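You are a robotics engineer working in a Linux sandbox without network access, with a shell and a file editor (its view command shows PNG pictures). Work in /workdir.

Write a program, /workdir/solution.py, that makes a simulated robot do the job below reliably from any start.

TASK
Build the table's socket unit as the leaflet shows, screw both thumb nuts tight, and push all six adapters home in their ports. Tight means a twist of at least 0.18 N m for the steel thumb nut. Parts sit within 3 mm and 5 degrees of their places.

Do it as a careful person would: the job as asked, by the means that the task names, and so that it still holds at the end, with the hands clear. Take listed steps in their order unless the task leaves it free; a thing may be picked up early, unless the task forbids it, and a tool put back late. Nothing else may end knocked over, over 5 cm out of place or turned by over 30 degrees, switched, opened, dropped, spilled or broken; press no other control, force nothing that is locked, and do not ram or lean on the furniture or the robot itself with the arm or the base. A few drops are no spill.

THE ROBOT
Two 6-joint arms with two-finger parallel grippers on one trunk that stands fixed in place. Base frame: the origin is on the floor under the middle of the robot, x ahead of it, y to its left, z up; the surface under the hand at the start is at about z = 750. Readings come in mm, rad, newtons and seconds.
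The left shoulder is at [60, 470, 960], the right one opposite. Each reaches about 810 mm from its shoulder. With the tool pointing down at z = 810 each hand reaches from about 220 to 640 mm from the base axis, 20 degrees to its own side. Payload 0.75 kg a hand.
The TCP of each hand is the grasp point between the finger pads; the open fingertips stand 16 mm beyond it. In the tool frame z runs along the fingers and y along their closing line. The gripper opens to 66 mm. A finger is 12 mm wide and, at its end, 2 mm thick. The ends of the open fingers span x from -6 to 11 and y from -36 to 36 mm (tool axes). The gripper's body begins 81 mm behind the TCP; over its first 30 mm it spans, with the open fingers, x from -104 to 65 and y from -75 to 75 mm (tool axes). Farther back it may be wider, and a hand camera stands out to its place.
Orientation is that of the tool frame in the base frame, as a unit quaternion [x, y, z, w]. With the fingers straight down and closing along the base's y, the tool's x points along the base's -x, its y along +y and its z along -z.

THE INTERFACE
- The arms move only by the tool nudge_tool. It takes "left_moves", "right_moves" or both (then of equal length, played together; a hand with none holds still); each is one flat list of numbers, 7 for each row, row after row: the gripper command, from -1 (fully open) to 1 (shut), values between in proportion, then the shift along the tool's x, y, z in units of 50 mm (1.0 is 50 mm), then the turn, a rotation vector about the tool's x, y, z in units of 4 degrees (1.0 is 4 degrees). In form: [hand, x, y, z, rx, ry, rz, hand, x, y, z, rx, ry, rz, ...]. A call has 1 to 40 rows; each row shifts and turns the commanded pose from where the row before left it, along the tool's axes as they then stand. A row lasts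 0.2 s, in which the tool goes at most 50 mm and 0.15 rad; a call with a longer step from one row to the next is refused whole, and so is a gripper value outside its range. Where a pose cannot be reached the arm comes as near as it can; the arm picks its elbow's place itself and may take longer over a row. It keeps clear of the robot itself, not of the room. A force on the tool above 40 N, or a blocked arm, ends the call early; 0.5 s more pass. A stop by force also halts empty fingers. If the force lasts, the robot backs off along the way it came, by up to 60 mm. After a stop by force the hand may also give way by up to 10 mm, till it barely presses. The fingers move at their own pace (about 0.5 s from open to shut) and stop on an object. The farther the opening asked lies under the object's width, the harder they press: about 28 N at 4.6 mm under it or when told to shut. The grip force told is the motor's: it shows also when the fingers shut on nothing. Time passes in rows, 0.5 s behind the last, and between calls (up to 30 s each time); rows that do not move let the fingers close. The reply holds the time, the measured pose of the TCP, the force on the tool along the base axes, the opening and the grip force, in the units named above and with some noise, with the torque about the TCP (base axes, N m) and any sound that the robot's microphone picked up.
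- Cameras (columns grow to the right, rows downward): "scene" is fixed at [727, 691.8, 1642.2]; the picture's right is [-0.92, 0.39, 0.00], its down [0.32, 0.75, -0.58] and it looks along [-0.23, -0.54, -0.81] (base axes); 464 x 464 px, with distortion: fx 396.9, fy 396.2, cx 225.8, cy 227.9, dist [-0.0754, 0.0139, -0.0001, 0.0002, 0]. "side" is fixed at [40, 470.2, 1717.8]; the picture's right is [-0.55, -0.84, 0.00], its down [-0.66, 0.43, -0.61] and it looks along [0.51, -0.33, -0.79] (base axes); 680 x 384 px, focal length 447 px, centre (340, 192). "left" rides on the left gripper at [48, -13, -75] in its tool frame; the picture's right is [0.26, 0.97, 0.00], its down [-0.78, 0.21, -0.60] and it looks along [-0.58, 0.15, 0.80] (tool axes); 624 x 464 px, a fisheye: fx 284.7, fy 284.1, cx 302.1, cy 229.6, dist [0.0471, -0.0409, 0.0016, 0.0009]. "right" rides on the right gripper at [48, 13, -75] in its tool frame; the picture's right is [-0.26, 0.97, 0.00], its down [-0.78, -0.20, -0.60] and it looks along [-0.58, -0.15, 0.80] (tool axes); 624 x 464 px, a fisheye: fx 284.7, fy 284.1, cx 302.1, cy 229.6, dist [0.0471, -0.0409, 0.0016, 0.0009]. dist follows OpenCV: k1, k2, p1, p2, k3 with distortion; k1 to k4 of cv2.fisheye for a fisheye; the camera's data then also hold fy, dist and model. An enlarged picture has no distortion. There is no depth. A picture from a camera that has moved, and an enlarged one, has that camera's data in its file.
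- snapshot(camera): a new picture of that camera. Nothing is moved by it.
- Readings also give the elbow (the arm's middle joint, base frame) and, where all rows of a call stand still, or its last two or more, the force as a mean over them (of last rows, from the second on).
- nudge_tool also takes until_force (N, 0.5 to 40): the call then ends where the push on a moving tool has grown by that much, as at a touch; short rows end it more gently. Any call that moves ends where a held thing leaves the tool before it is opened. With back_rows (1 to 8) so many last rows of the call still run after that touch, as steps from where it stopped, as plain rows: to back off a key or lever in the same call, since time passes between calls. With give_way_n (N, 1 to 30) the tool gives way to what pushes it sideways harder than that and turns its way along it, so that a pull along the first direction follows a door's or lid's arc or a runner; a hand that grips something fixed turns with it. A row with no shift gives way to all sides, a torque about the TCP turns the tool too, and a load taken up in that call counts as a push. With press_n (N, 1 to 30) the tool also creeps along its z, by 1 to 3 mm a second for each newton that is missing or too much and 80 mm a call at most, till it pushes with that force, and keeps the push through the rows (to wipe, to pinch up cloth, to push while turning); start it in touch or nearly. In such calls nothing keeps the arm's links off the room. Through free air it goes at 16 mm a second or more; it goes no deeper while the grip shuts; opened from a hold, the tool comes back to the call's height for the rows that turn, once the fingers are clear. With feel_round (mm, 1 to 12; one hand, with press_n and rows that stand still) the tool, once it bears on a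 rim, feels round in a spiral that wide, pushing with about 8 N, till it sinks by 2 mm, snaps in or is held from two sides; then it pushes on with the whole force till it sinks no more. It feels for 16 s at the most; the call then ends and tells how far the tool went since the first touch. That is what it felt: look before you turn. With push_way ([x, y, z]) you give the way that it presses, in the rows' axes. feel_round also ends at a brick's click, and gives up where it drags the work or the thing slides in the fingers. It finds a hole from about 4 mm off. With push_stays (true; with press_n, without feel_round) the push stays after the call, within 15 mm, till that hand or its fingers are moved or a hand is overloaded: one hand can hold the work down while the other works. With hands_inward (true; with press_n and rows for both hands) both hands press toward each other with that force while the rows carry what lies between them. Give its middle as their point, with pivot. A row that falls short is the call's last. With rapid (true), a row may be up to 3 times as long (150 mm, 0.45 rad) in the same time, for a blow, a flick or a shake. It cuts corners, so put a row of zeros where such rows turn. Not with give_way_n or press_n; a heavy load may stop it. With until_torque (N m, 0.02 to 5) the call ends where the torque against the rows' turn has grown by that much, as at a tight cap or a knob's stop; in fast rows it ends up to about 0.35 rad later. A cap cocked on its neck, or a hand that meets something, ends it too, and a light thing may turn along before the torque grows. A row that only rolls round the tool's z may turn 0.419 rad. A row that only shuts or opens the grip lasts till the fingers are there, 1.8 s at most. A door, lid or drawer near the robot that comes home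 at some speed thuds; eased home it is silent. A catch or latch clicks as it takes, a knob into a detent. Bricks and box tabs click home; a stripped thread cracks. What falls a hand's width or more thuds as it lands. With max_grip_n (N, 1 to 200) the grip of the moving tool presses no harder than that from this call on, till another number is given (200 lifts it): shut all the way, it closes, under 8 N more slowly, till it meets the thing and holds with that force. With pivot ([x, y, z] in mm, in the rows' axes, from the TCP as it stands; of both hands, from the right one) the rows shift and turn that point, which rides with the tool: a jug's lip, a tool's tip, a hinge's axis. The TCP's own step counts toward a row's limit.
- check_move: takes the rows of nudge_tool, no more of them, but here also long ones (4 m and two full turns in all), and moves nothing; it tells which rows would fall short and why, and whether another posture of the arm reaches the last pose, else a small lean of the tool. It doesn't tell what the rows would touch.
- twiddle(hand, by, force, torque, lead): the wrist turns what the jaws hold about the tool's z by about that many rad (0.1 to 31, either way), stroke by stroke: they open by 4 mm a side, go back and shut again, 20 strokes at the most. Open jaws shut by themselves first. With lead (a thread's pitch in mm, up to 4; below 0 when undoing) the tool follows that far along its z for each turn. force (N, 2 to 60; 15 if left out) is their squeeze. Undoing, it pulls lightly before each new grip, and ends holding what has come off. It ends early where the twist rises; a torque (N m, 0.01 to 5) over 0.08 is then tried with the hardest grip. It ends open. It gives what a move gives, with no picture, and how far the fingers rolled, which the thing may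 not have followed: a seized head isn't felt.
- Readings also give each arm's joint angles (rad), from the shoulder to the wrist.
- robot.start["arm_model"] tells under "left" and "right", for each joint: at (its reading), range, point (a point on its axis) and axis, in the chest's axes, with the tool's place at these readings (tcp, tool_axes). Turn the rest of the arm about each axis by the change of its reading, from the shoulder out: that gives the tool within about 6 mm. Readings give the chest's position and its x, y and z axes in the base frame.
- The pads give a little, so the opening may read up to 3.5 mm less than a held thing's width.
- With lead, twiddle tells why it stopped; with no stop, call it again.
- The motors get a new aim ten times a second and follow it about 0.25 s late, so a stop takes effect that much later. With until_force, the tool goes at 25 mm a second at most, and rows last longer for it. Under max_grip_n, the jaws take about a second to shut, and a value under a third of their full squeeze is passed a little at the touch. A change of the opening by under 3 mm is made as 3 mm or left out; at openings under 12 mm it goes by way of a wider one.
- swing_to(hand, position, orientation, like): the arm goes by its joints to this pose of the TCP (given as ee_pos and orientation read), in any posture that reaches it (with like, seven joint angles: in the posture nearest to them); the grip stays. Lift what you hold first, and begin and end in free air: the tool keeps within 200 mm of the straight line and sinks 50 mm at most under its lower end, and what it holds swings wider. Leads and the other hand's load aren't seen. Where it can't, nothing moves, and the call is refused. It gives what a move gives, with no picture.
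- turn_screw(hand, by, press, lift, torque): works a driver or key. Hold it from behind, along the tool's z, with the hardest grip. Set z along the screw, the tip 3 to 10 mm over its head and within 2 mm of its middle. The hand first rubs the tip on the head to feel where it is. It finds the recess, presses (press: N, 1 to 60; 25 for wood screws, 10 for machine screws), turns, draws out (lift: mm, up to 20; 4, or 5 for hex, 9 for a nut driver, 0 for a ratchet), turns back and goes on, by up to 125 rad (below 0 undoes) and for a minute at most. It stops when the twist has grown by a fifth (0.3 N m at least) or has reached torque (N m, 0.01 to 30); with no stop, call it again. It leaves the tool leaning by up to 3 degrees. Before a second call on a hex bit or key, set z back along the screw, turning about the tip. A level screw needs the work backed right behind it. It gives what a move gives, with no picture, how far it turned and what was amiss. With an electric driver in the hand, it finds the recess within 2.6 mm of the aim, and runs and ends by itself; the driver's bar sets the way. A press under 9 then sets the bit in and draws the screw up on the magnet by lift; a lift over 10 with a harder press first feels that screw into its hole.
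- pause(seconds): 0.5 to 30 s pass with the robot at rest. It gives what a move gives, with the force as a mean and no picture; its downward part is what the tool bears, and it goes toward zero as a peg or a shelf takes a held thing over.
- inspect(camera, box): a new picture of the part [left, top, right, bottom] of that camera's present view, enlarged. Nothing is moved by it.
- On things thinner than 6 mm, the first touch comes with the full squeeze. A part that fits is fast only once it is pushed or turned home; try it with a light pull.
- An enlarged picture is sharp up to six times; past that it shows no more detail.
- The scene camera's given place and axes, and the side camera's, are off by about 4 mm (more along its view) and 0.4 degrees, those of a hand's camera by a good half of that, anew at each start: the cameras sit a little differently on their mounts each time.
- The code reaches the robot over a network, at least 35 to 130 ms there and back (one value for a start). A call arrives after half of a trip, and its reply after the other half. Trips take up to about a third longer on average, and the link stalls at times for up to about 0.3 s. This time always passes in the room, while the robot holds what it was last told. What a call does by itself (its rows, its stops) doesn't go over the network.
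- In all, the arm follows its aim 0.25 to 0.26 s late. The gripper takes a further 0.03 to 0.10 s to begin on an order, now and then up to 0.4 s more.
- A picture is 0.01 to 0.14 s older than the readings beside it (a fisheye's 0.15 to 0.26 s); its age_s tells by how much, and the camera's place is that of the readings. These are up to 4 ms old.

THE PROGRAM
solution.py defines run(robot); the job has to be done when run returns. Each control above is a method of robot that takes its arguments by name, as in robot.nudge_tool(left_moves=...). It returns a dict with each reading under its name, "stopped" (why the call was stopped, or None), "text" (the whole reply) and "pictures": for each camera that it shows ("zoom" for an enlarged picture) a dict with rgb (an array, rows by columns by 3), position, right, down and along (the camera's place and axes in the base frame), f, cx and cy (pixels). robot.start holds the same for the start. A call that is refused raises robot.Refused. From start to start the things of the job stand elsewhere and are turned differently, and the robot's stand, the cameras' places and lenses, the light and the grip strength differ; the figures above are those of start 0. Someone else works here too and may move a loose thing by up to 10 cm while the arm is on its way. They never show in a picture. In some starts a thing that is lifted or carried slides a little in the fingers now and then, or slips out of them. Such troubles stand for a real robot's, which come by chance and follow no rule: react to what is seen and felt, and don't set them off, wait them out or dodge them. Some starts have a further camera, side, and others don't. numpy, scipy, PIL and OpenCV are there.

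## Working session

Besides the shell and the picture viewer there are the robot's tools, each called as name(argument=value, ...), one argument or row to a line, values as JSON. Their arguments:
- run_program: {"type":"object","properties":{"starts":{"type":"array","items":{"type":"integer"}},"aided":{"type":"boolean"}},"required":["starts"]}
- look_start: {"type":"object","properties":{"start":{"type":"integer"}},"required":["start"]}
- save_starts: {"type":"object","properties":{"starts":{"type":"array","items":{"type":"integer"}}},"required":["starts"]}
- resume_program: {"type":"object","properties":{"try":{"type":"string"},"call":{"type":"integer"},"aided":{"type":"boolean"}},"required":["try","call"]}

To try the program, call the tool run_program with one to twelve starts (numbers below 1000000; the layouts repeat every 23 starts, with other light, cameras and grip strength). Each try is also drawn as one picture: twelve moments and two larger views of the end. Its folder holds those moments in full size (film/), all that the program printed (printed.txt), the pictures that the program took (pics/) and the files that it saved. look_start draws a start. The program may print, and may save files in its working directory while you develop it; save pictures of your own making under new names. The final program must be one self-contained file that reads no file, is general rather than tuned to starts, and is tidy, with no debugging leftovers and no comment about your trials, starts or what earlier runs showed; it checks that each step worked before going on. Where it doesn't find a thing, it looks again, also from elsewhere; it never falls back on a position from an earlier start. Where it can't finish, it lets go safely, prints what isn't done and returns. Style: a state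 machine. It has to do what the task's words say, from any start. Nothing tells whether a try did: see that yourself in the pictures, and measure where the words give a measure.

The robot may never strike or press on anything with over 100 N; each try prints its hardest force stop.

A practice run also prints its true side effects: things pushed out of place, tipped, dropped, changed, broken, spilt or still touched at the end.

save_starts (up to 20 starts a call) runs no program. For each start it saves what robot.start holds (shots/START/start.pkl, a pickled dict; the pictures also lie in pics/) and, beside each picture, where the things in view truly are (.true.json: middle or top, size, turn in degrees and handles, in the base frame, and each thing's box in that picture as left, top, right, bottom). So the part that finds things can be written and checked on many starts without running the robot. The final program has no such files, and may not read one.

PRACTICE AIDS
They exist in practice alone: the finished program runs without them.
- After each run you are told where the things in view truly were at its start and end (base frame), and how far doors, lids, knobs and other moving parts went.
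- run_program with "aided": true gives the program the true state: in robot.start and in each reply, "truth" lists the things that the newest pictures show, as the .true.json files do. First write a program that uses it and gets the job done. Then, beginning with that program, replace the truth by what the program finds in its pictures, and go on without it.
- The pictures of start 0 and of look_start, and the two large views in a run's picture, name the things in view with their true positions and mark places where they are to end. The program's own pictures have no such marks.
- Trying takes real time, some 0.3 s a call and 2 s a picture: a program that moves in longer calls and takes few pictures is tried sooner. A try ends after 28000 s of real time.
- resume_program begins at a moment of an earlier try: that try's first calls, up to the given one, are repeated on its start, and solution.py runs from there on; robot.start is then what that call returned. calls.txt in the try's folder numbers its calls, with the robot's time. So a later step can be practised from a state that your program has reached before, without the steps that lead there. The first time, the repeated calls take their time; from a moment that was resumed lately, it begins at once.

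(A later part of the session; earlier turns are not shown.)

```bash
cd /workdir; ls; ls runs | tail -15; wc -l src/*; cat dev/lg.py
```

```text
build.py
dev
lt.py
montage.py
pics
runs
shots
solution.py
src
start0
v
025_start77
025_start78
025_start79
025_start80
026_start81
026_start82
026_start83
026_start84
026_start85
026_start86
026_start87
026_start88
026_start89
026_start90
026_start91
    10 src/00_head.py
   125 src/10_geometry.py
   241 src/20_shapes.py
   241 src/30_vision.py
    99 src/35_search.py
   367 src/40_arm.py
   133 src/50_room.py
   193 src/55_things.py
   136 src/60_plan.py
   180 src/70_bench.py
   258 src/75_lookout.py
   252 src/80_hands.py
    86 src/85_nuts.py
   168 src/90_job.py
  2489 total
"lg.py RUN [t0 [t1]] [-pattern to drop] [+pattern to keep only]"
import sys,re,glob
a=sys.argv[2:]; nums=[float(x) for x in a if re.fullmatch(r'[\d.]+',x)]+[0,1e9][len([x for x in a if re.fullmatch(r'[\d.]+',x)]):]
drop=[x[1:] for x in a if x[0]=='-']; only=[x[1:] for x in a if x[0]=='+']
for f in sorted(glob.glob(f'/workdir/runs/{sys.argv[1]}*/log.txt')):
    print('==',f.split('/')[-2]); t=0
    for l in open(f):
        m=re.match(r'\s*(\d+\.\d) ',l); t=float(m.group(1)) if m else t
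        if not nums[0]<=t<=nums[1] or re.search(r'! \w+ stops so far[^|]*$',l) or any(re.search(d,l) for d in drop): continue
        if only and not any(re.search(o,l) for o in only): continue
        l=re.sub(r'stops so far[^|]*\|','',l); l=re.sub(r'TRUE [a-z ]+','T',l); l=re.sub(r'(\d)\.0\b',r'\1',l); l=re.sub(r'(\d)\.(?=[ \]])',r'\1',l); l=re.sub(r'(\.\d)\d+',r'\1',l) if 'sup' not in l else re.sub(r'(?<!sup \d)(\.\d)\d+',r'\1',l)
        l=re.sub(r'nudge_tool the \w+ tool went since the first touch:','went',l); l=re.sub(r'stopped in row \d+ \(\w+ hand\):','stop:',l); l=re.sub(r'-0(?=[ \]])','0',l)
        print(re.sub(r'\s+',' ',l).replace('[ ','[').replace(' ]',']').replace(', ',' ').strip()[:150])
```

```bash
cd /workdir; cat src/85_nuts.py; cat src/90_job.py
```

```text
# ---------------------------------------------------------------- screwing the thumb nuts down

STROKE_STEP = 7.5
NUT_PLAY = 2 * NUT_RADIUS + 9
TIGHT = 0.42


class Fitter(Hands):
    """Turns a nut stroke by stroke. Where the hand can't stand upright over a stud, it circles it aslant."""

    def stroke_for(self, nut):
        """An arm, and a row of its tool's poses that turns clockwise round a nut on its stud."""
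        obstacles, stud = self.obstacles(nut), self.housing @ shift(*nut.seats[0][:2, 3])
        best = (np.inf, None, None)
        for arm, tilt, tips in itertools.product(self.arms, range(-40, 41, 5), (5.0, 9.0)):
            level = ROOF_TOP + tips + (16 - PAD) * np.cos(rad(tilt)) + 5.5 * np.sin(rad(abs(tilt)))
            tools = np.array([stud @ pinch((0, 0, level), yaw, tilt) for yaw in np.arange(360, -181, -STROKE_STEP)])
            room = arm.room_left(ways_in_and_out(tools)).min(1)
            room[room > 0] *= obstacles.gaps(tools[room > 0], hand_balls(NUT_PLAY), 5) > 1
            joints = arm.joints_for(tools)
            for count in (17, 13, 11, 9, 7):
                rooms, rows = sliding_window_view(room, count).min(1), sliding_window_view(joints, count, 0)
                even = (rooms > 0.01) & (np.nan_to_num(np.abs(np.diff(rows)), nan=9).max((1, 2)) < 0.4)
                costs = ((tilt / 25) ** 2 + np.exp(-np.abs(rooms) / 0.08) + 14 / count + 0.08 * tips
                         + 8 * np.ptp(rows[:, 1], axis=1))
                first = np.where(even, costs, np.inf).argmin()
                if even[first] and costs[first] < best[0]:
                    best = (costs[first], arm, tools[first:first + count])
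        if best[1] is None:
            raise Trouble(f"the {nut.name} is out of reach")
        return best[1:]

    def grip_nut(self, arm, tool, way_there):
        """Comes down on the nut from the end of a way, and shuts the fingers on it."""
        down = [arm.joints_for(moved(tool, (0, 0, height))) for height in (5, 3, 1.5, 0.5, 0)]
        self.rig.follow(arm, [*way_there, *down])
        self.rig.set_opening(arm, 0)
        if abs(arm.opening + 1.3 - 2 * NUT_RADIUS) > 2:
            self.rig.set_opening(arm, NUT_PLAY)
            raise Trouble("the fingers missed the nut")

    def run_down(self, arm, tools):
        """Makes one stroke. Tells whether the nut has begun to bear."""
        path = list(arm.joints_for(tools))
        stopped = self.rig.wind(arm, path[0], path[1:], 3.0, 1, until_torque=0.15)
        return bool(stopped) or arm.torque[2] > 0.25

    def pull_tight(self, arm, tools):
        """Turns on in small steps while the twist is too low. Tells whether it got high enough."""
        before = arm.joints_for(tools[0])
        for step in np.arange(1, 16) * 2 / STROKE_STEP:
            joints = arm.joints_for(between(tools[int(step)], tools[int(step) + 1], step % 1))
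            if self.rig.wind(arm, before, [joints], 10.0, 2):
                return False
            if arm.torque[2] > TIGHT:
                return True
            before = joints
        return False

    def tighten(self, nut):
        """Turns a nut down its stud till it is tight. Returns the arm that did it."""
        rig = self.rig
        arm, tools = self.stroke_for(nut)
        arm.set_grip(NUT_PLAY)
        self.travel(arm, tools[0] @ shift(z=-HOVER))
        housing = self.fit_housing(rig.picture(arm, apply(self.housing, HOUSING_CORNERS)))
        if housing is not None:
            tools = housing @ inverse(self.housing) @ tools
        raised = shift(z=7) @ tools
        rig.glide(arm, raised[0] @ shift(z=-18), 20)
        way_there, bearing = rig.line(arm, arm.tool, raised[0], 8), False
        for _ in range(round(11 * 360 / STROKE_STEP / (len(tools) - 1))):
            self.grip_nut(arm, tools[0], way_there)
            tight = bearing and self.pull_tight(arm, tools)
            bearing = not bearing and self.run_down(arm, tools)
            reached = np.abs(arm.joints_for(tools) - arm.joints).max(1).argmin()
            if tight or not arm.aim_known:
                rig.sync(arm)
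            rig.set_opening(arm, NUT_PLAY)
            if tight:
                self.back_off(arm)
                nut.in_housing = nut.seats[0]
                self.housing_may_have_slid(2.0, 4.0)
                return arm
            way_there = list(arm.joints_for(raised[reached::-1]))
        raise Trouble(f"the {nut.name} doesn't get tight")
# ---------------------------------------------------------------- the job, as a state machine

class Job:
    """Each state is a method that does its step and returns the name of the next state."""

    PATIENCE = 12

    def __init__(self, robot):
        self.hands = Fitter(robot)
        self.state = "calibrate"
        self.part = self.step = self.arm = None
        self.troubles = {}
        self.moved_aside = []
        self.calibrated, self.reviewed = [], []

    def run(self):
        while self.state != "end":
            try:
                self.state = getattr(self, self.state)()
            except (Trouble, Blocked, np.linalg.LinAlgError) as trouble:
                self.state = self.note(trouble)

    def note(self, trouble):
        self.troubles.setdefault(self.part, []).append(str(trouble))
        if self.state in ("give_up", "finish"):
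            return "finish" if self.state == "give_up" else "report"
        return "recover" if len(self.troubles[self.part]) < self.PATIENCE else "give_up"

    def holder(self):
        return next((arm for arm in self.hands.arms if arm.load is not None), None)

    def calibrate(self):
        for arm in self.hands.arms:
            if arm not in self.calibrated:
                self.hands.calibrate(arm)
                self.calibrated.append(arm)
        return "survey"

    def survey(self):
        self.hands.survey()
        return "choose"

    def choose(self):
        """The first part in the leaflet's order that isn't done, and what it needs next."""
        self.part = next((part for part in self.hands.parts if not part.done), None)
        if self.part is None:
            return "review"
        if self.holder() is not None:
            return "plan"
        if self.part.pose is None:
            return "find"
        return "plan" if self.part.in_housing is None else "check"

    def find(self):
        self.hands.find([self.part], self.part.last_seen)
        if self.part.pose is None:
            raise Trouble(f"the {self.part.name} wasn't found")
        return "choose"

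    def plan(self):
        """Finds the next carry: of the part itself, or of one that is in its way."""
        hands, arm = self.hands, self.holder()
        if arm is not None:
            hands.check_hold(arm)
            arm.grasp = hands.held_grasp(arm)
            parts = [arm.load]
        else:
            near = [part for part in hands.neighbours(self.part, 40) if part not in self.moved_aside]
            leaning = [part for part in hands.neighbours(self.part, 5) if part in near and part.leans()]
            parts = [*leaning, self.part, *near[:2]]
        for part in parts:
            steps = self.carries(part, arm)
            if steps is not None:
                self.step, self.arm = steps[0], steps[0].arm
                return "take" if arm is None else "insert" if self.step.last and part is self.part else "lay_down"
        if arm is None:
            self.part.lose(self.part.centre)
        raise Trouble(f"no way was found to handle the {self.part.name}")

    def carries(self, part, arm):
        hands, held = self.hands, None if arm is None else (arm, arm.grasp)
        if part is not self.part:
            return plan_carries(part, hands.arms, hands.spots(part, aside=True), [], hands.obstacles(part), held)
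        goals = [moved(hands.housing @ seat, (0, 0, planning_height(part))) for seat in part.seats]
        return plan_carries(part, hands.arms, goals, hands.spots(part), hands.obstacles(part), held)

    def take(self):
        self.hands.take(self.step)
        return "plan"

    def lay_down(self):
        self.hands.lay_down(self.arm, self.step.goal)
        if self.step.part is not self.part:
            self.moved_aside.append(self.step.part)
        return "choose"

    def insert(self):
        goal = inverse(self.hands.housing) @ self.step.goal
        self.part.fast = self.hands.insert(self.arm, min(self.part.seats, key=lambda seat: norm(seat[:3, 0] - goal[:3, 0])))
        return "check"

    def check(self):
        part = self.part
        if not self.hands.in_reach_of_view(self.arm, part):
            self.arm = self.hands.go_near(part)
        if not self.hands.is_in_place(self.arm, part):
            raise Trouble(f"the {part.name} didn't stay in its place")
        if part.kind in ("nut", "plug") and not part.fast:
            return "tighten" if part.kind == "nut" else "press_home"
        part.done = True
        return "choose"

    def tighten(self):
        self.arm, self.part.fast = self.hands.tighten(self.part), True
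        return "check"

    def press_home(self):
        self.arm, self.part.fast = self.hands.press_home(self.part)
        if not self.part.fast:
            raise Trouble(f"the {self.part.name} doesn't snap in")
        self.part.in_housing[2, 3] = self.part.seats[0][2, 3]
        return "check"

    def review(self):
        """Looks once more at each adapter, as later ones may have disturbed it."""
        hands = self.hands
        for part in hands.parts:
            if part.kind == "plug" and part not in self.reviewed:
                self.part = part
                self.reviewed.append(part)
                if not hands.in_plain_view(self.arm, part):
                    self.arm = hands.go_near(part)
                if not hands.is_in_place(self.arm, part):
                    raise Trouble(f"the {part.name} isn't in its place any more")
        return "finish"

    def recover(self):
        """Gets the hands out from among the things, to start afresh."""
        for arm in self.hands.arms:
            self.hands.withdraw(arm)
        if len(self.calibrated) < len(self.hands.arms):
            return "calibrate"
        return "choose" if self.hands.surveyed else "survey"

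    def give_up(self):
        arm = self.holder()
        if arm is not None:
            self.hands.withdraw(arm)
            self.hands.put_away(arm)
        return "finish"

    def finish(self):
        for arm in self.hands.arms:
            self.hands.withdraw(arm)
            self.hands.swing(arm, PARKED, 0)
        return "report"

    def report(self):
        left = [part.name for part in self.hands.parts if not part.done]
        if left:
            print(f"Not done: {', '.join(left)}. The last trouble: {self.troubles[self.part][-1]}.")
        else:
            print("The socket unit is built, both nuts are tight and all six adapters are home.")
        return "end"


def run(robot):
    Job(robot).run()
```

```bash
cd /workdir; cat src/40_arm.py; cat dev/tr.py; cat dev/whole.py
```

```text
# ---------------------------------------------------------------- the arms

TABLE_Z = 750.0
UPPER_ARM, UPPER_BEND, FOREARM, HAND = np.hypot(60, 300), np.arctan2(60, 300), 300.0, 199.7
JOINT_LOW = np.array([-1.7, -1.2, 0.50, -2.2, 0.18, -2.9])
JOINT_HIGH = np.array([2.2, 1.205, 2.60, 2.2, 2.10, 2.9])
SAG = np.array([0, -41e-6, -25e-6, 0, 0, 0])
FRICTION = np.array([1.0, 12.0, 4.5, 2.5, 3.5, 4.5]) / 1000
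STIFFNESS = np.array([80.0, 260.0, 260.0, 70.0, 100.0, 30.0]) * 1000
FULL_OPENING = 66.0


def hand_pointing(yaw, tilt=0.0):
    """The tool with its -x toward yaw, and its fingers tilted that way from straight down."""
    return turn(Z, yaw) @ turn(Y, -tilt) @ frame(np.diag([-1.0, 1.0, -1.0]))


class Arm:
    """One arm: its geometry, its readings, the errors learnt so far, and what it was last told."""

    def __init__(self, name, start):
        self.name = name
        self.side = 1 if name == "left" else -1
        self.shoulder = np.array([60.0, 470.0 * self.side, 960.0])
        self.signs = np.array([-self.side, 1, 1, -self.side, 1, -self.side])
        self.offsets, self.mount_error = np.zeros(6), np.zeros(6)
        self.slack = np.array([-FRICTION, FRICTION])
        self.read(start)
        self.camera = Picture(start["pictures"][name])
        self.told_mount = inverse(self.told) @ self.camera.told_pose
        self.aim, self.aim_joints, self.ways = self.told, self.readings, np.ones(6, int)
        self.aim_known = False
        self.grip = -1.0
        self.load = self.grasp = self.load_in_view = None

    def read(self, reply):
        name = self.name
        self.told = frame(Rotation.from_quat(reply[name + "_orientation"]).as_matrix(), reply[name + "_ee_pos"])
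        coarse = np.delete(np.array(reply[name + "_joint angles"], float), 2)
        self.readings = coarse + np.clip(np.nan_to_num(self.joints_for(self.told) - coarse), -0.001, 0.001)
        self.opening, self.squeeze = reply[name + "_width"], reply[name + "_grasp_force"]
        self.force = np.array(reply.get(name + "_mean force", reply[name + "_wrist_force"]))
        self.torque = np.array(reply[name + "_wrist_torque"])

    def chain(self, joints):
        """The tool's pose, a point on each joint's axis, and the axes."""
        angles = joints * self.signs
        waist = rot(Z * angles[0])
        upper = waist @ rot(Y * angles[1])
        fore = upper @ rot(Y * angles[2])
        rolled = fore @ rot(Z * angles[3])
        hand = rolled @ rot(Y * angles[4])
        elbow = self.shoulder + upper @ (60, 0, 300)
        wrist = elbow + FOREARM * fore[:, 2]
        tool = frame(hand @ rot(Z * angles[5]), wrist + HAND * hand[:, 2])
        axes = np.array([Z, waist[:, 1], waist[:, 1], fore[:, 2], rolled[:, 1], hand[:, 2]]) * self.signs[:, None]
        return tool, np.array([self.shoulder, self.shoulder, elbow, wrist, wrist, wrist]), axes

    def pose_at(self, joints):
        return self.chain(joints)[0]

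    def twists(self, joints):
        """How the hand moves with each joint, as columns in the room's axes."""
        _, points, axes = self.chain(joints)
        return np.r_[axes.T, np.cross(points, axes).T]

    def joints_for(self, poses):
        """The joint angles for one tool pose or a stack of them; not a number out of reach."""
        wrist = poses[..., :3, 3] - HAND * poses[..., :3, 2] - self.shoulder
        waist, out = np.arctan2(wrist[..., 1], wrist[..., 0]), np.hypot(wrist[..., 0], wrist[..., 1])
        cosine = ((wrist ** 2).sum(-1) - UPPER_ARM ** 2 - FOREARM ** 2) / (2 * UPPER_ARM * FOREARM)
        bend = np.arccos(np.where(np.abs(cosine) <= 1, cosine, np.nan))
        upper = np.arctan2(out, wrist[..., 2]) - np.arctan2(FOREARM * np.sin(bend), UPPER_ARM + FOREARM * cosine)
        c, s, cw, sw = np.cos(upper + bend), np.sin(upper + bend), np.cos(waist), np.sin(waist)
        fore = np.array([[c * cw, c * sw, -s], [-sw, cw, 0 * s], [s * cw, s * sw, c]])
        m = np.einsum("ij...,...jk->ik...", fore, poses[..., :3, :3])
        angles = [waist, upper - UPPER_BEND, bend + UPPER_BEND, np.arctan2(m[1, 2], m[0, 2]),
                  np.arccos(np.clip(m[2, 2], -1, 1)), np.arctan2(m[2, 1], -m[2, 0])]
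        return np.stack(angles, -1) * self.signs

    def room_left(self, poses):
        """How far, in radians, the joints stay inside their working ranges; below 0 out of them."""
        readings = self.joints_for(poses) - self.offsets
        return np.nan_to_num(np.minimum(readings - JOINT_LOW, JOINT_HIGH - readings), nan=-1.0).min(-1)

    def correction(self, readings):
        """Takes poses as the robot tells them to where they truly are."""
        return self.pose_at(readings + self.offsets) @ inverse(self.pose_at(readings))

    @property
    def joints(self):
        return self.readings + self.offsets

    @property
    def tool(self):
        return self.correction(self.readings) @ self.told

    @property
    def mount(self):
        return self.told_mount @ small_move(self.mount_error)

    def sag(self, joints):
        tool, points, axes = self.chain(joints)
        return SAG * (np.cross(apply(tool, (0, 0, -100)) - points, -Z) * axes).sum(1)

    def lead(self, joints, ways):
        """How far the motors' aim has to lie from the angles at which the joints are to come to rest."""
        return self.sag(joints) + self.slack[ways, np.arange(6)] - self.offsets

    def bend(self, joints, force, point):
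        """How much farther the aim has to lie for the hand to push with a force at a point of the room."""
        return self.twists(joints).T @ np.r_[np.cross(point, force), force] / STIFFNESS

    def learn_slack(self, which):
        miss = np.clip(self.aim_joints - self.joints - self.lead(self.joints, self.ways), -0.02, 0.02) * which
        self.slack += 0.25 * miss
        self.slack[self.ways, np.arange(6)] += 0.3 * miss

        """Sets the opening for the rows to come; an opening of 0 grips."""
        self.grip = float(np.clip(1 - 2 * opening / FULL_OPENING, -1, 1))


class Calibration:
    """Learns the joints' offsets, the cameras' seats and the housing's place from sightings of the housing."""

    ARM_DOUBT = np.r_[rad([1.2, 1.2, 1.2, 2.5, 2.5, 2.5]), rad([0.3] * 3), 1.5, 1.5, 3.0]
    HOUSING_DOUBT = np.r_[rad([0.02, 0.02, 6.0]), 40.0, 40.0, 0.2]
    UNEXPLAINED = 0.12, 0.4

    def __init__(self, arms):
        self.arms = arms
        self.covariance = np.diag(np.r_[self.ARM_DOUBT, self.ARM_DOUBT, self.HOUSING_DOUBT] ** 2)
        self.count = 0
        self.restart(None)

    def restart(self, housing, degrees=0.0, mm=0.0):
        """Goes on from what has been learnt so far, with a housing that may have slid about this pose."""
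        self.housing = self.first_housing = housing
        self.covariance[24:, 24:] += np.diag([0, 0, rad(degrees), mm, mm, 0]) ** 2
        self.weights = np.linalg.inv(self.covariance)
        self.first_errors = self._errors()
        self.sightings = []

    def _errors(self):
        return np.concatenate([np.r_[arm.offsets, arm.mount_error] for arm in self.arms])

    def _camera(self, arm, readings, told_camera):
        """A hand camera's pose, and how it depends on the unknowns."""
        pose = arm.correction(readings) @ told_camera @ small_move(arm.mount_error)
        slope = np.zeros((6, 30))
        first = 12 * self.arms.index(arm)
        slope[:, first:first + 12] = np.c_[arm.twists(readings + arm.offsets), adjoint(pose)]
        return pose, slope

    def _against_housing(self, slope):
        return slope - np.c_[np.zeros((6, 24)), adjoint(self.housing)]

    def place(self, picture):
        """Sets where a hand camera's picture was taken from, and how sure that is."""
        picture.pose, slope = self._camera(picture.arm, picture.readings, picture.told_pose)
        rest = spread(picture.pose, *self.UNEXPLAINED)
        picture.doubt = slope @ self.covariance @ slope.T + rest
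        if self.housing is not None:
            slope = self._against_housing(slope)
            picture.housing_doubt = slope @ self.covariance @ slope.T + rest

    def gain(self, arm, joints):
        """How much a sighting from these joint angles would tell."""
        readings = joints - arm.offsets
        camera, slope = self._camera(arm, readings, arm.pose_at(readings) @ arm.told_mount)
        slope, noise = self._against_housing(slope), spread(camera, *self.UNEXPLAINED)
        return np.linalg.slogdet(np.eye(6) + slope @ self.covariance @ slope.T @ np.linalg.inv(noise))[1] / 2

    def add(self, picture, fit):
        outward = adjoint(picture.pose)
        information = outward.T @ fit.evidence @ outward + 1e-6 * np.eye(6)
        noise = np.linalg.inv(information) + spread(np.eye(4), *self.UNEXPLAINED)
        self.sightings.append((picture.arm, picture.readings, picture.told_pose,
                               inverse(picture.pose) @ fit.pose, np.linalg.inv(noise)))
        self.count += 1
        for _ in range(3):
            self._improve()
        self.place(picture)

    def _improve(self):
        state = np.r_[self._errors() - self.first_errors, twist_of(inverse(self.first_housing) @ self.housing)]
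        normal, pull = self.weights.copy(), -self.weights @ state
        for index, (arm, readings, told_camera, seen, information) in enumerate(self.sightings):
            camera, slope = self._camera(arm, readings, told_camera)
            slope = adjoint(inverse(camera)) @ self._against_housing(slope)
            miss = twist_of(inverse(camera) @ self.housing @ inverse(seen))
            newest = index == len(self.sightings) - 1
            trust = 1.0 if newest and self.count < 9 else 1 / (1 + miss @ information @ miss / 40)
            normal += trust * slope.T @ information @ slope
            pull += trust * slope.T @ information @ miss
        self.covariance = np.linalg.inv(normal)
        step = self.covariance @ pull
        for arm, part in zip(self.arms, (step[:12], step[12:24])):
            arm.offsets, arm.mount_error = arm.offsets + part[:6], arm.mount_error + part[6:]
        self.housing = self.housing @ small_move(step[24:])


class Blocked(Exception):
    """A move was stopped or couldn't be made."""


def eased(count):
    """Parts of a way, one for each row, that begin and end gently."""
    speeds = np.minimum(np.minimum(np.arange(1, count + 1), np.arange(count, 0, -1)) / 2.5, 1.0)
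    return np.cumsum(speeds) / speeds.sum()


def row_count(mm, radians, speed, spin):
    need = max(mm / speed, radians / spin)
    return int(np.ceil(need + 1.7)) if need > 1.2 else 1 + int(need > 0.4) + int(need > 0.8)


class Rig:
    """Moves the arms and takes the pictures. Poses are true ones, as far as the calibration knows."""

    def __init__(self, robot):
        self.robot = robot
        self.reply = robot.start
        self.sounds = []
        self.left, self.right = self.arms = [Arm(name, robot.start) for name in ("left", "right")]
        self.calibration = Calibration(self.arms)

    def call(self, control, **arguments):
        try:
            self.reply = getattr(self.robot, control)(**arguments)
        except self.robot.Refused as refusal:
            raise Blocked(f"{control} was refused: {refusal}") from refusal
        for arm in self.arms:
            if arm.name + "_ee_pos" in self.reply:
                arm.read(self.reply)
            if arm.name + " hand out of reach" in self.reply["text"]:
                arm.aim_known = False
        if self.reply.get("heard"):
            self.sounds.append(str(self.reply["heard"]))
        return self.reply

    def snapped(self):
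        return any("snap" in sound or "click" in sound for sound in self.sounds)

    def picture(self, arm, points=None, widest=200):
        """A picture from a hand's camera; if points are given, enlarged round them."""
        if points is None:
            data = self.call("snapshot", camera=arm.name)["pictures"][arm.name]
        else:
            pixels = arm.camera.project(apply(inverse(arm.tool @ arm.mount), points))
            low, high = pixels.min(0), pixels.max(0)
            half = np.clip((high - low).max() / 2 + 14, 54, widest)
            middle = np.clip((low + high) / 2, half, arm.camera.size - half)
            box = [int(v) for v in (*middle - half, *middle + half)]
            data = self.call("inspect", camera=arm.name, box=box)["pictures"]["zoom"]
        picture = Picture(data)
        picture.arm, picture.readings = arm, arm.readings
        picture.blockers = [planes_in(inverse(arm.mount), planes) for planes in finger_solids(arm.opening)]
        self.calibration.place(picture)
        return picture

    def sync(self, arm, joints=None):
        """Gives the arm an absolute aim, so that rows start from a known one. Without joints it rests where it is."""
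        joints = arm.joints if joints is None else joints
        aim_joints = joints - arm.offsets + arm.sag(joints) + arm.slack.mean(0)
        aim = arm.pose_at(aim_joints)
        self.call("swing_to", hand=arm.name, position=aim[:3, 3].tolist(),
                  orientation=Rotation.from_matrix(aim[:3, :3]).as_quat().tolist(),
                  like=np.insert(aim_joints, 2, 0).tolist())
        arm.aim, arm.aim_joints, arm.aim_known = aim, aim_joints, not self.reply["stopped"]

    @staticmethod
    def rows_through(arm, aims):
        """Rows that lead the arm's aim through these joint angles."""
        rows = []
        for joints in aims:
            pose = arm.pose_at(joints)
            step = inverse(arm.aim) @ pose
            count = int(max(norm(step[:3, 3]) / 49, norm(rotvec(step)) / 0.147)) + 1
            for k in range(count):
                part = inverse(between(np.eye(4), step, k / count)) @ between(np.eye(4), step, (k + 1) / count)
                rows.append([arm.grip, *part[:3, 3] / 50, *rotvec(part) / rad(4)])
            arm.aim, arm.aim_joints = pose, joints
        return rows

    def play(self, arm, rows, rest=0, **options):
        """Plays rows, then some that stand still. Returns why they were stopped, if they were."""
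        rows = rows + [[arm.grip] + [0.0] * 6] * rest
        for first in range(0, len(rows), 40):
            moves = {arm.name + "_moves": np.ravel(rows[first:first + 40]).tolist()}
            if self.call("nudge_tool", **moves, **options)["stopped"]:
                arm.aim_known = False
                break
        return self.reply["stopped"]

    def follow(self, arm, path, rest=0, free=True):
        """Takes the arm along a path of joint angles, with a lead against weight and friction.

        free tells that it is to end in touch with nothing."""
        if not arm.aim_known:
            self.sync(arm)
        aims, first = [], arm.joints
        last = first
        for joints in path:
            turned = np.abs(joints - last) > 0.0015
            arm.ways = np.where(turned, joints > last, arm.ways).astype(int)
            last = np.where(turned, joints, last)
            aims.append(joints + arm.lead(joints, arm.ways))
        stopped = self.play(arm, self.rows_through(arm, aims), rest)
        if stopped and free:
            raise Blocked(stopped)
        if free and arm.aim_known:
            arm.learn_slack(np.abs(path[-1] - first) > 0.003)
        return stopped

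    @staticmethod
    def line(arm, start, goal, speed=30.0, spin=0.1):
        """The joint angles along a straight way of the tool."""
        step = inverse(start) @ goal
        parts = eased(row_count(norm(step[:3, 3]), norm(rotvec(step)), speed, spin))
        path = arm.joints_for(np.array([between(start, goal, part) for part in parts]))
        if np.isnan(path).any() or np.abs(np.diff(np.r_[[arm.joints_for(start)], path], axis=0)).max() > 1.0:
            raise Blocked("a straight way is out of reach")
        return list(path)

    @staticmethod
    def sweep(arm, start, goal):
        """The joint angles along an even turn of all joints."""
        poses = [arm.pose_at(start + (goal - start) * part) for part in np.linspace(0, 1, 7)]
        steps = [inverse(a) @ b for a, b in zip(poses, poses[1:])]
        mm, radians = max(norm(step[:3, 3]) for step in steps), max(norm(rotvec(step)) for step in steps)
        return [start + (goal - start) * part for part in eased(row_count(6 * mm, 6 * radians, 46, 0.138))]

    def glide(self, arm, goal, speed=30.0, rest=0, free=True):
        return self.follow(arm, self.line(arm, arm.tool, goal, speed), rest, free)

    def press(self, arm, goal, newtons, point, count=4):
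        """Aims so that the tool, once it is in the goal, pushes straight down through a point of the room."""
        if not arm.aim_known:
            self.sync(arm)
        joints, lower = arm.joints_for(np.array([goal, moved(goal, -Z)]))
        if np.isnan(joints + lower).any():
            raise Blocked("a push is out of reach")
        arm.ways = np.where(np.abs(lower - joints) > 2e-4, lower > joints, arm.ways).astype(int)
        aim = joints + arm.lead(joints, arm.ways) + arm.bend(joints, -newtons * Z, point)
        aims = [arm.aim_joints + (aim - arm.aim_joints) * (k + 1) / count for k in range(count)]
        return self.play(arm, self.rows_through(arm, aims), 2)

    def wind(self, arm, start, path, newtons, rest=0, **options):
        """Turns what the hand grips along a path of joint angles, leaning on it from above all the way."""
        aims = []
        for last, joints in zip([start, *path], path):
            turned = (np.abs(joints - last) > 2e-4) & (np.arange(6) != 1)
            arm.ways = np.where(turned, joints > last, arm.ways).astype(int)
            point = apply(arm.pose_at(joints), (0, 0, 10))
            aims.append(joints + arm.lead(joints, arm.ways) + arm.bend(joints, -newtons * Z, point))
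        return self.play(arm, self.rows_through(arm, aims), rest, **options)

    def feel(self, arm, newtons, radius):
        """Lowers the tool till it bears, and feels round for a way in."""
        self.play(arm, [], 2, press_n=newtons, feel_round=radius, push_way=(-arm.told[2, :3]).tolist())
        arm.aim_known = False

    def set_opening(self, arm, opening):
        arm.set_grip(opening)
        self.play(arm, [], 1)
"tracing harness round the real program"
from world import *
import functools,copy
def deg(T): return np.degrees(rotvec(T))
def txt(r): return ' | '.join(l for l in r['text'].split('\n') if l and not any(l.startswith(k) for k in('left_','right_','chest','time_s','stops so far','left joints','right joints')))[:150]
def now(): return '%6.1f'%G.get('t',0)
def relseat(b,arm):
    if arm.load is None: return ''
    W=arm.tool@b.hold(arm); S=G.get('seat')
    if S is None or norm(S[:2,3]-W[:2,3])>25: return 'at '+str(W[:3,3].round())
    return 'rel '+fp(inverse(S)@W)
def tru(b,part,pose=None):
    spy=G['spy']; pose=part.pose if pose is None else pose
    if not getattr(spy,'things',None) or pose is None: return ''
    lo,hi=part.corners.min(0),part.corners.max(0); c=apply(pose,(lo+hi)/2)
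    t=min(spy.things,key=lambda t:norm(np.subtract(t['centre'],c))); return f"TRUE {t['name']} {t['centre']} y{t['yaw']} t{t['tilt']}"
def wrap_(cls,name,after):
    f=getattr(cls,name); f=getattr(f,'__wrapped__',f)
    @functools.wraps(f)
    def g(s,*a,**k):
        r=f(s,*a,**k); after(s,r,*a,**k); return r
    setattr(cls,name,g)
def addfit(picture,shape,pose):
    if getattr(picture,'kept',None) is not None and pose is not None: G['pics'][picture.kept].fits.append((shape,pose))
def trunut(): return ''
def install():
    def on_call(s,r,control,**k):
        G['t']=r.get('time_s') or G.get('t',0); x=txt(r) if control not in('snapshot','inspect') else ''
        if x and G.get('verbose',1): print(now(),'      !',control,x)
    wrap_(Rig,'call',on_call)
    def on_pic(s,P,arm,*a,**k):
        j=G.get('job'); keep(P,f"{j.state} {j.part.name if j.part else ''}" if j else ''); P.kept=len(G['pics'])-1; Q=G['pics'][-1]; Q.fits=[]; Q.arm.load=Q.arm.grasp=None
        Q.rgb=cv2.imencode('.jpg',Q.rgb,[1,95])[1]
    wrap_(Rig,'picture',on_pic)
    B=lambda:G['job'].hands
    def on_part(s,f,P,part,poses,*a,**k):
        addfit(P,part.name,f.pose); print(now(),f'    #{P.kept} {part.name} sup {f.support:.2f} n {f.count} moved',f.pose[:3,3]-poses[0][:3,3],deg(f.pose@inverse(poses[0])).round(1),tru(s,part,f.pose))
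    wrap_(Bench,'fit_part',on_part)
    f0=getattr(Bench.fit_load,'__wrapped__',Bench.fit_load)
    def fit_load(s,P,*a,**k):
        arm=P.arm; old=s.hold(arm); f=f0(s,P,*a,**k); d=shift(z=-PAD)@arm.mount@inverse(P.pose)@f.pose@inverse(old)@shift(z=PAD); addfit(P,arm.load.name,f.pose)
        print(now(),f'    #{P.kept} load sup {f.support:.2f} n {f.count} change',fp(d),'w %.1f'%arm.opening,tru(s,arm.load,f.pose)); return f
    fit_load.__wrapped__=f0; Bench.fit_load=fit_load
    def on_h(s,H,P,*a,**k):
        addfit(P,'housing',H); print(now(),f'    #{P.kept} housing',None if H is None else fp(inverse(s.housing)@H))
    wrap_(Bench,'fit_housing',on_h)
    def on_ident(s,r,arm,spot,parts): print(now(),'  identify',parts[0].tone,spot[:2],'->',[r.name] if r else [])
    wrap_(Lookout,'identify',on_ident)
    wrap_(Lookout,'go_near',lambda s,r,part:print(now(),'  near',part.name))
    wrap_(Lookout,'search_view',lambda s,r,arm:print(now(),'  view',arm.name,(arm.tool@arm.mount)[:3,3].round(),'missing',[p.name for p in s.missing()]))
    def on_seat(s,S,arm,*a,**k): G['seat']=S; print(now(),'    seat',relseat(s,arm))
    wrap_(Hands,'sight_seat',on_seat)
    def on_glide(s,r,arm,goal,speed=30,*a,**k):
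        if speed<=6: print(now(),'    crept',(arm.tool[:3,3]-goal[:3,3]).round(1),deg(arm.tool@inverse(goal)).round(1),relseat(B(),arm))
    wrap_(Rig,'glide',on_glide)
    wrap_(Rig,'press',lambda s,r,arm,goal,n,*a,**k:print(now(),f'    press {n}',relseat(B(),arm),'F',arm.force.round()))
    wrap_(Rig,'feel',lambda s,r,arm,*a,**k:print(now(),'    feel',relseat(B(),arm),'F',arm.force.round()))
    def on_open(s,r,arm,o):
        if o==0: print(now(),f'    shut {arm.opening} {arm.squeeze}')
    wrap_(Rig,'set_opening',on_open)
    def on_wind(s,r,arm,start,path,*a,**k):
        d=arm.tool@inverse(arm.pose_at(path[-1])); print(now(),'    stroke',len(path),'err',(arm.tool[:3,3]-arm.pose_at(path[-1])[:3,3]).round(1),'lag %.1f'%deg(d)[2],'Mz %.2f'%arm.torque[2],'w',arm.opening,'F',arm.force.round(),trunut())
    wrap_(Rig,'wind',on_wind)
    wrap_(Fitter,'stroke_for',lambda s,r,nut:print(now(),'  strokes',r[0].name,len(r[1]),'tilt %.0f'%np.degrees(np.arccos(-r[1][0,2,2])),'z %.1f'%r[1][0,2,3]))
    wrap_(Hands,'is_in_place',lambda s,r,arm,part:r or print(now(),'  NOT IN PLACE',part.name))
def sdesc(st):
    T=st.goal@st.grasp.pose; S=st.source@st.grasp.pose; sl=lambda T:f"{np.degrees(np.arccos(-T[2,2].clip(-1,1))):.0f}{'H' if T[2,0]>0 else 'L'}"
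    p=st.part; tw=np.degrees(norm(rotvec(inverse(p.pose)@st.source))) if G['job'].state=='take' else 0
    return f"{'' if p is G['job'].part else 'ASIDE '+p.name+' '}{st.arm.name} w{st.grasp.width:.0f} {sl(S)}{f'~{tw:.0f}' if tw>1 else ''}>{sl(T)} to {st.goal[:2,3].round()}"
def drive(job,spy,stop=lambda job:False):
    os.makedirs('ck',exist_ok=True); G['job']=job; G['spy']=job.hands.rig.robot=spy; install()
    while job.state!='end' and not stop(job):
        if job.state in('choose','insert','tighten','find','review','press_home'):
            os.makedirs('ck',exist_ok=True); pickle.dump(job,open(f'ck/{spy.n:04d}.pkl','wb'))
        if job.state not in('plan','choose'): print(now(),f'[{spy.n}] {job.state.upper()}',job.part.name if job.part else '',sdesc(job.step) if job.state in('take','insert','lay_down') else '')
        try: job.state=getattr(job,job.state)()
        except (Trouble,Blocked,np.linalg.LinAlgError) as t: print(now(),'  TROUBLE',t); job.state=job.note(t)
    pickle.dump(job,open(f'ck/{spy.n:04d}.pkl','wb')); print(now(),f'[{spy.n}] stop',job.state)
def report(b,i):
    T=truth_list(i); E=[]
    for p in b.parts:
        if p.pose is None: print('R MISSING',p.name); continue
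        lo,hi=p.corners.min(0),p.corners.max(0); c=apply(p.pose,(lo+hi)/2); t=min(T,key=lambda t:norm(c-t['centre']))
        E.append((p,t,c-t['centre'],np.degrees(np.arccos(p.pose[2,2].clip(-1,1)))))
    m=np.median([e[2] for e in E],0); print('R shift',m.round(1),'odd:',*[f"{p.name}={t['name']} {(e-m).round()} t{tl:.0f}/{t['tilt']};" for p,t,e,tl in E if norm(e-m)>6 or abs(tl-t['tilt'])>4 or (p.kind=='module')!=('module' in t['name'])])
    print('trays',[None if t.pose is None else fp(t.pose) for t in b.trays],'housing',fp(b.housing))
def reload_job(run,n):
    job=pickle.load(open(f'/workdir/runs/{run}/ck/{n:04d}.pkl','rb')); b=job.hands; b.housing_shape=housing_shape()
    for p,q in zip(b.parts,all_parts()):
        for k,v in q.__dict__.items():
            if k not in p.__dict__ or k in('shape','grasps','boxes','corners','middle','balls','radius','pieces','seats'): p.__dict__[k]=v
    return job
import sys; sys.path.insert(0,'/workdir/dev')
from tr import *
@logged
def run(robot):
    spy=Spy(robot); job=Job(spy); drive(job,spy,lambda j:j.state=='choose')
    if robot.start.get('truth'): report(job.hands,layout_of(spy))
    drive(job,spy)
```

```bash
cd /workdir/dev; python3 lg.py 026 +TROUBLE | cut -c1-130 | head -150
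```

```text
== 026_start81
1306.8 TROUBLE the right nut doesn't get tight
2059.2 TROUBLE the right nut doesn't get tight
3080.9 TROUBLE the fingers missed the white plug
3349.5 TROUBLE the green plug didn't stay in its place
== 026_start82
451.6 TROUBLE the yellow module has left the fingers
462.6 TROUBLE no way was found to handle the yellow module
470.5 TROUBLE no way was found to handle the yellow module
478.4 TROUBLE no way was found to handle the yellow module
486.4 TROUBLE no way was found to handle the yellow module
494.5 TROUBLE no way was found to handle the yellow module
502.5 TROUBLE no way was found to handle the yellow module
510.3 TROUBLE no way was found to handle the yellow module
518.2 TROUBLE no way was found to handle the yellow module
526.2 TROUBLE no way was found to handle the yellow module
534 TROUBLE no way was found to handle the yellow module
541.9 TROUBLE no way was found to handle the yellow module
== 026_start83
455.1 TROUBLE no way was found to handle the yellow module
464.5 TROUBLE no way was found to handle the yellow module
472.2 TROUBLE no way was found to handle the yellow module
480.1 TROUBLE no way was found to handle the yellow module
488 TROUBLE no way was found to handle the yellow module
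495.7 TROUBLE no way was found to handle the yellow module
503.3 TROUBLE no way was found to handle the yellow module
510.9 TROUBLE no way was found to handle the yellow module
518.7 TROUBLE no way was found to handle the yellow module
526.3 TROUBLE no way was found to handle the yellow module
534.1 TROUBLE no way was found to handle the yellow module
541.9 TROUBLE no way was found to handle the yellow module
== 026_start84
256.6 TROUBLE the red module isn't where it was
267.4 TROUBLE no way was found to handle the red module
275 TROUBLE no way was found to handle the red module
283 TROUBLE no way was found to handle the red module
290.6 TROUBLE no way was found to handle the red module
298.1 TROUBLE no way was found to handle the red module
305.4 TROUBLE no way was found to handle the red module
312.8 TROUBLE no way was found to handle the red module
320.5 TROUBLE no way was found to handle the red module
328.3 TROUBLE no way was found to handle the red module
336.2 TROUBLE no way was found to handle the red module
343.9 TROUBLE no way was found to handle the red module
== 026_start85
651.9 TROUBLE the grey hood didn't stay in its place
790.1 TROUBLE the grey hood has shifted in the fingers
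843.7 TROUBLE the grey hood didn't stay in its place
1329.6 TROUBLE the left nut isn't where it was
1910.3 TROUBLE the left nut doesn't get tight
1913.3 TROUBLE the left nut didn't stay in its place
1927.2 TROUBLE stop: the held thing left the tool; the commanded pose is now the measured one
1927.2 TROUBLE the left nut has left the fingers
2179.2 TROUBLE the left nut wasn't found
2386.5 TROUBLE the left nut wasn't found
2641.3 TROUBLE the left nut wasn't found
2849.8 TROUBLE the left nut wasn't found
3106.8 TROUBLE the left nut wasn't found
3324.5 TROUBLE the left nut wasn't found
3568.8 TROUBLE the left nut wasn't found
== 026_start86
181.8 TROUBLE the black module isn't where it was
832.7 TROUBLE the grey hood doesn't go in
1015.8 TROUBLE the grey hood doesn't go in
2075.7 TROUBLE the left nut doesn't get tight
== 026_start87
636.9 TROUBLE the fingers missed the grey hood
707.6 TROUBLE the grey hood didn't stay in its place
924.6 TROUBLE the grey hood doesn't go in
999.8 TROUBLE the grey hood has shifted in the fingers
1001.9 TROUBLE no way was found to handle the grey hood
1001.9 TROUBLE no way was found to handle the grey hood
1001.9 TROUBLE no way was found to handle the grey hood
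1001.9 TROUBLE no way was found to handle the grey hood
1001.9 TROUBLE no way was found to handle the grey hood
1001.9 TROUBLE no way was found to handle the grey hood
1001.9 TROUBLE no way was found to handle the grey hood
1001.9 TROUBLE no way was found to handle the grey hood
== 026_start88
390.7 TROUBLE the yellow module has left the fingers
867.9 TROUBLE the grey hood doesn't go in
939.7 TROUBLE the grey hood doesn't go all the way in
1580 TROUBLE the right nut doesn't get tight
1583 TROUBLE the right nut didn't stay in its place
1596.8 TROUBLE stop: the held thing left the tool; the commanded pose is now the measured one
1596.8 TROUBLE the right nut has left the fingers
1845.4 TROUBLE the right nut wasn't found
2080.9 TROUBLE the right nut wasn't found
2322.4 TROUBLE the right nut wasn't found
2567.7 TROUBLE the right nut wasn't found
2811.4 TROUBLE the right nut wasn't found
3056.4 TROUBLE the right nut wasn't found
3299.8 TROUBLE the right nut wasn't found
3544.3 TROUBLE the right nut wasn't found
== 026_start89
1768.1 TROUBLE the left nut doesn't get tight
1772.9 TROUBLE the left nut didn't stay in its place
1786 TROUBLE stop: the force on the tool passed its limit at 40 N (the readings are from after the stop); the commanded pose is no
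1791.2 TROUBLE stop: the held thing left the tool; the commanded pose is now the measured one
1791.2 TROUBLE the left nut has left the fingers
2015.4 TROUBLE the left nut wasn't found
2243.7 TROUBLE the left nut wasn't found
2475.9 TROUBLE the left nut wasn't found
2644.9 TROUBLE the left nut wasn't found
2790.9 TROUBLE the left nut wasn't found
2967.4 TROUBLE the left nut wasn't found
3168.2 TROUBLE the left nut isn't where it was
== 026_start90
670.7 TROUBLE the grey hood didn't stay in its place
752.7 TROUBLE the grey hood didn't stay in its place
752.7 TROUBLE no way was found to handle the grey hood
1032.7 TROUBLE the grey hood wasn't found
1292.3 TROUBLE the grey hood wasn't found
1504.7 TROUBLE the grey hood wasn't found
1762.1 TROUBLE the grey hood wasn't found
2040 TROUBLE the grey hood wasn't found
2313.6 TROUBLE the grey hood wasn't found
2611.1 TROUBLE the grey hood wasn't found
2888.8 TROUBLE the grey hood wasn't found
3184.2 TROUBLE the grey hood wasn't found
== 026_start91
528.1 TROUBLE the yellow module didn't stay in its place
758.2 TROUBLE the yellow module wasn't found
989 TROUBLE the yellow module wasn't found
1214.7 TROUBLE the yellow module wasn't found
1442.3 TROUBLE the yellow module wasn't found
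1668.2 TROUBLE the yellow module wasn't found
1894.7 TROUBLE the yellow module wasn't found
2121.7 TROUBLE the yellow module wasn't found
2346.4 TROUBLE the yellow module wasn't found
2576.9 TROUBLE the yellow module wasn't found
2812.6 TROUBLE the yellow module wasn't found
3049.9 TROUBLE the yellow module wasn't found
```

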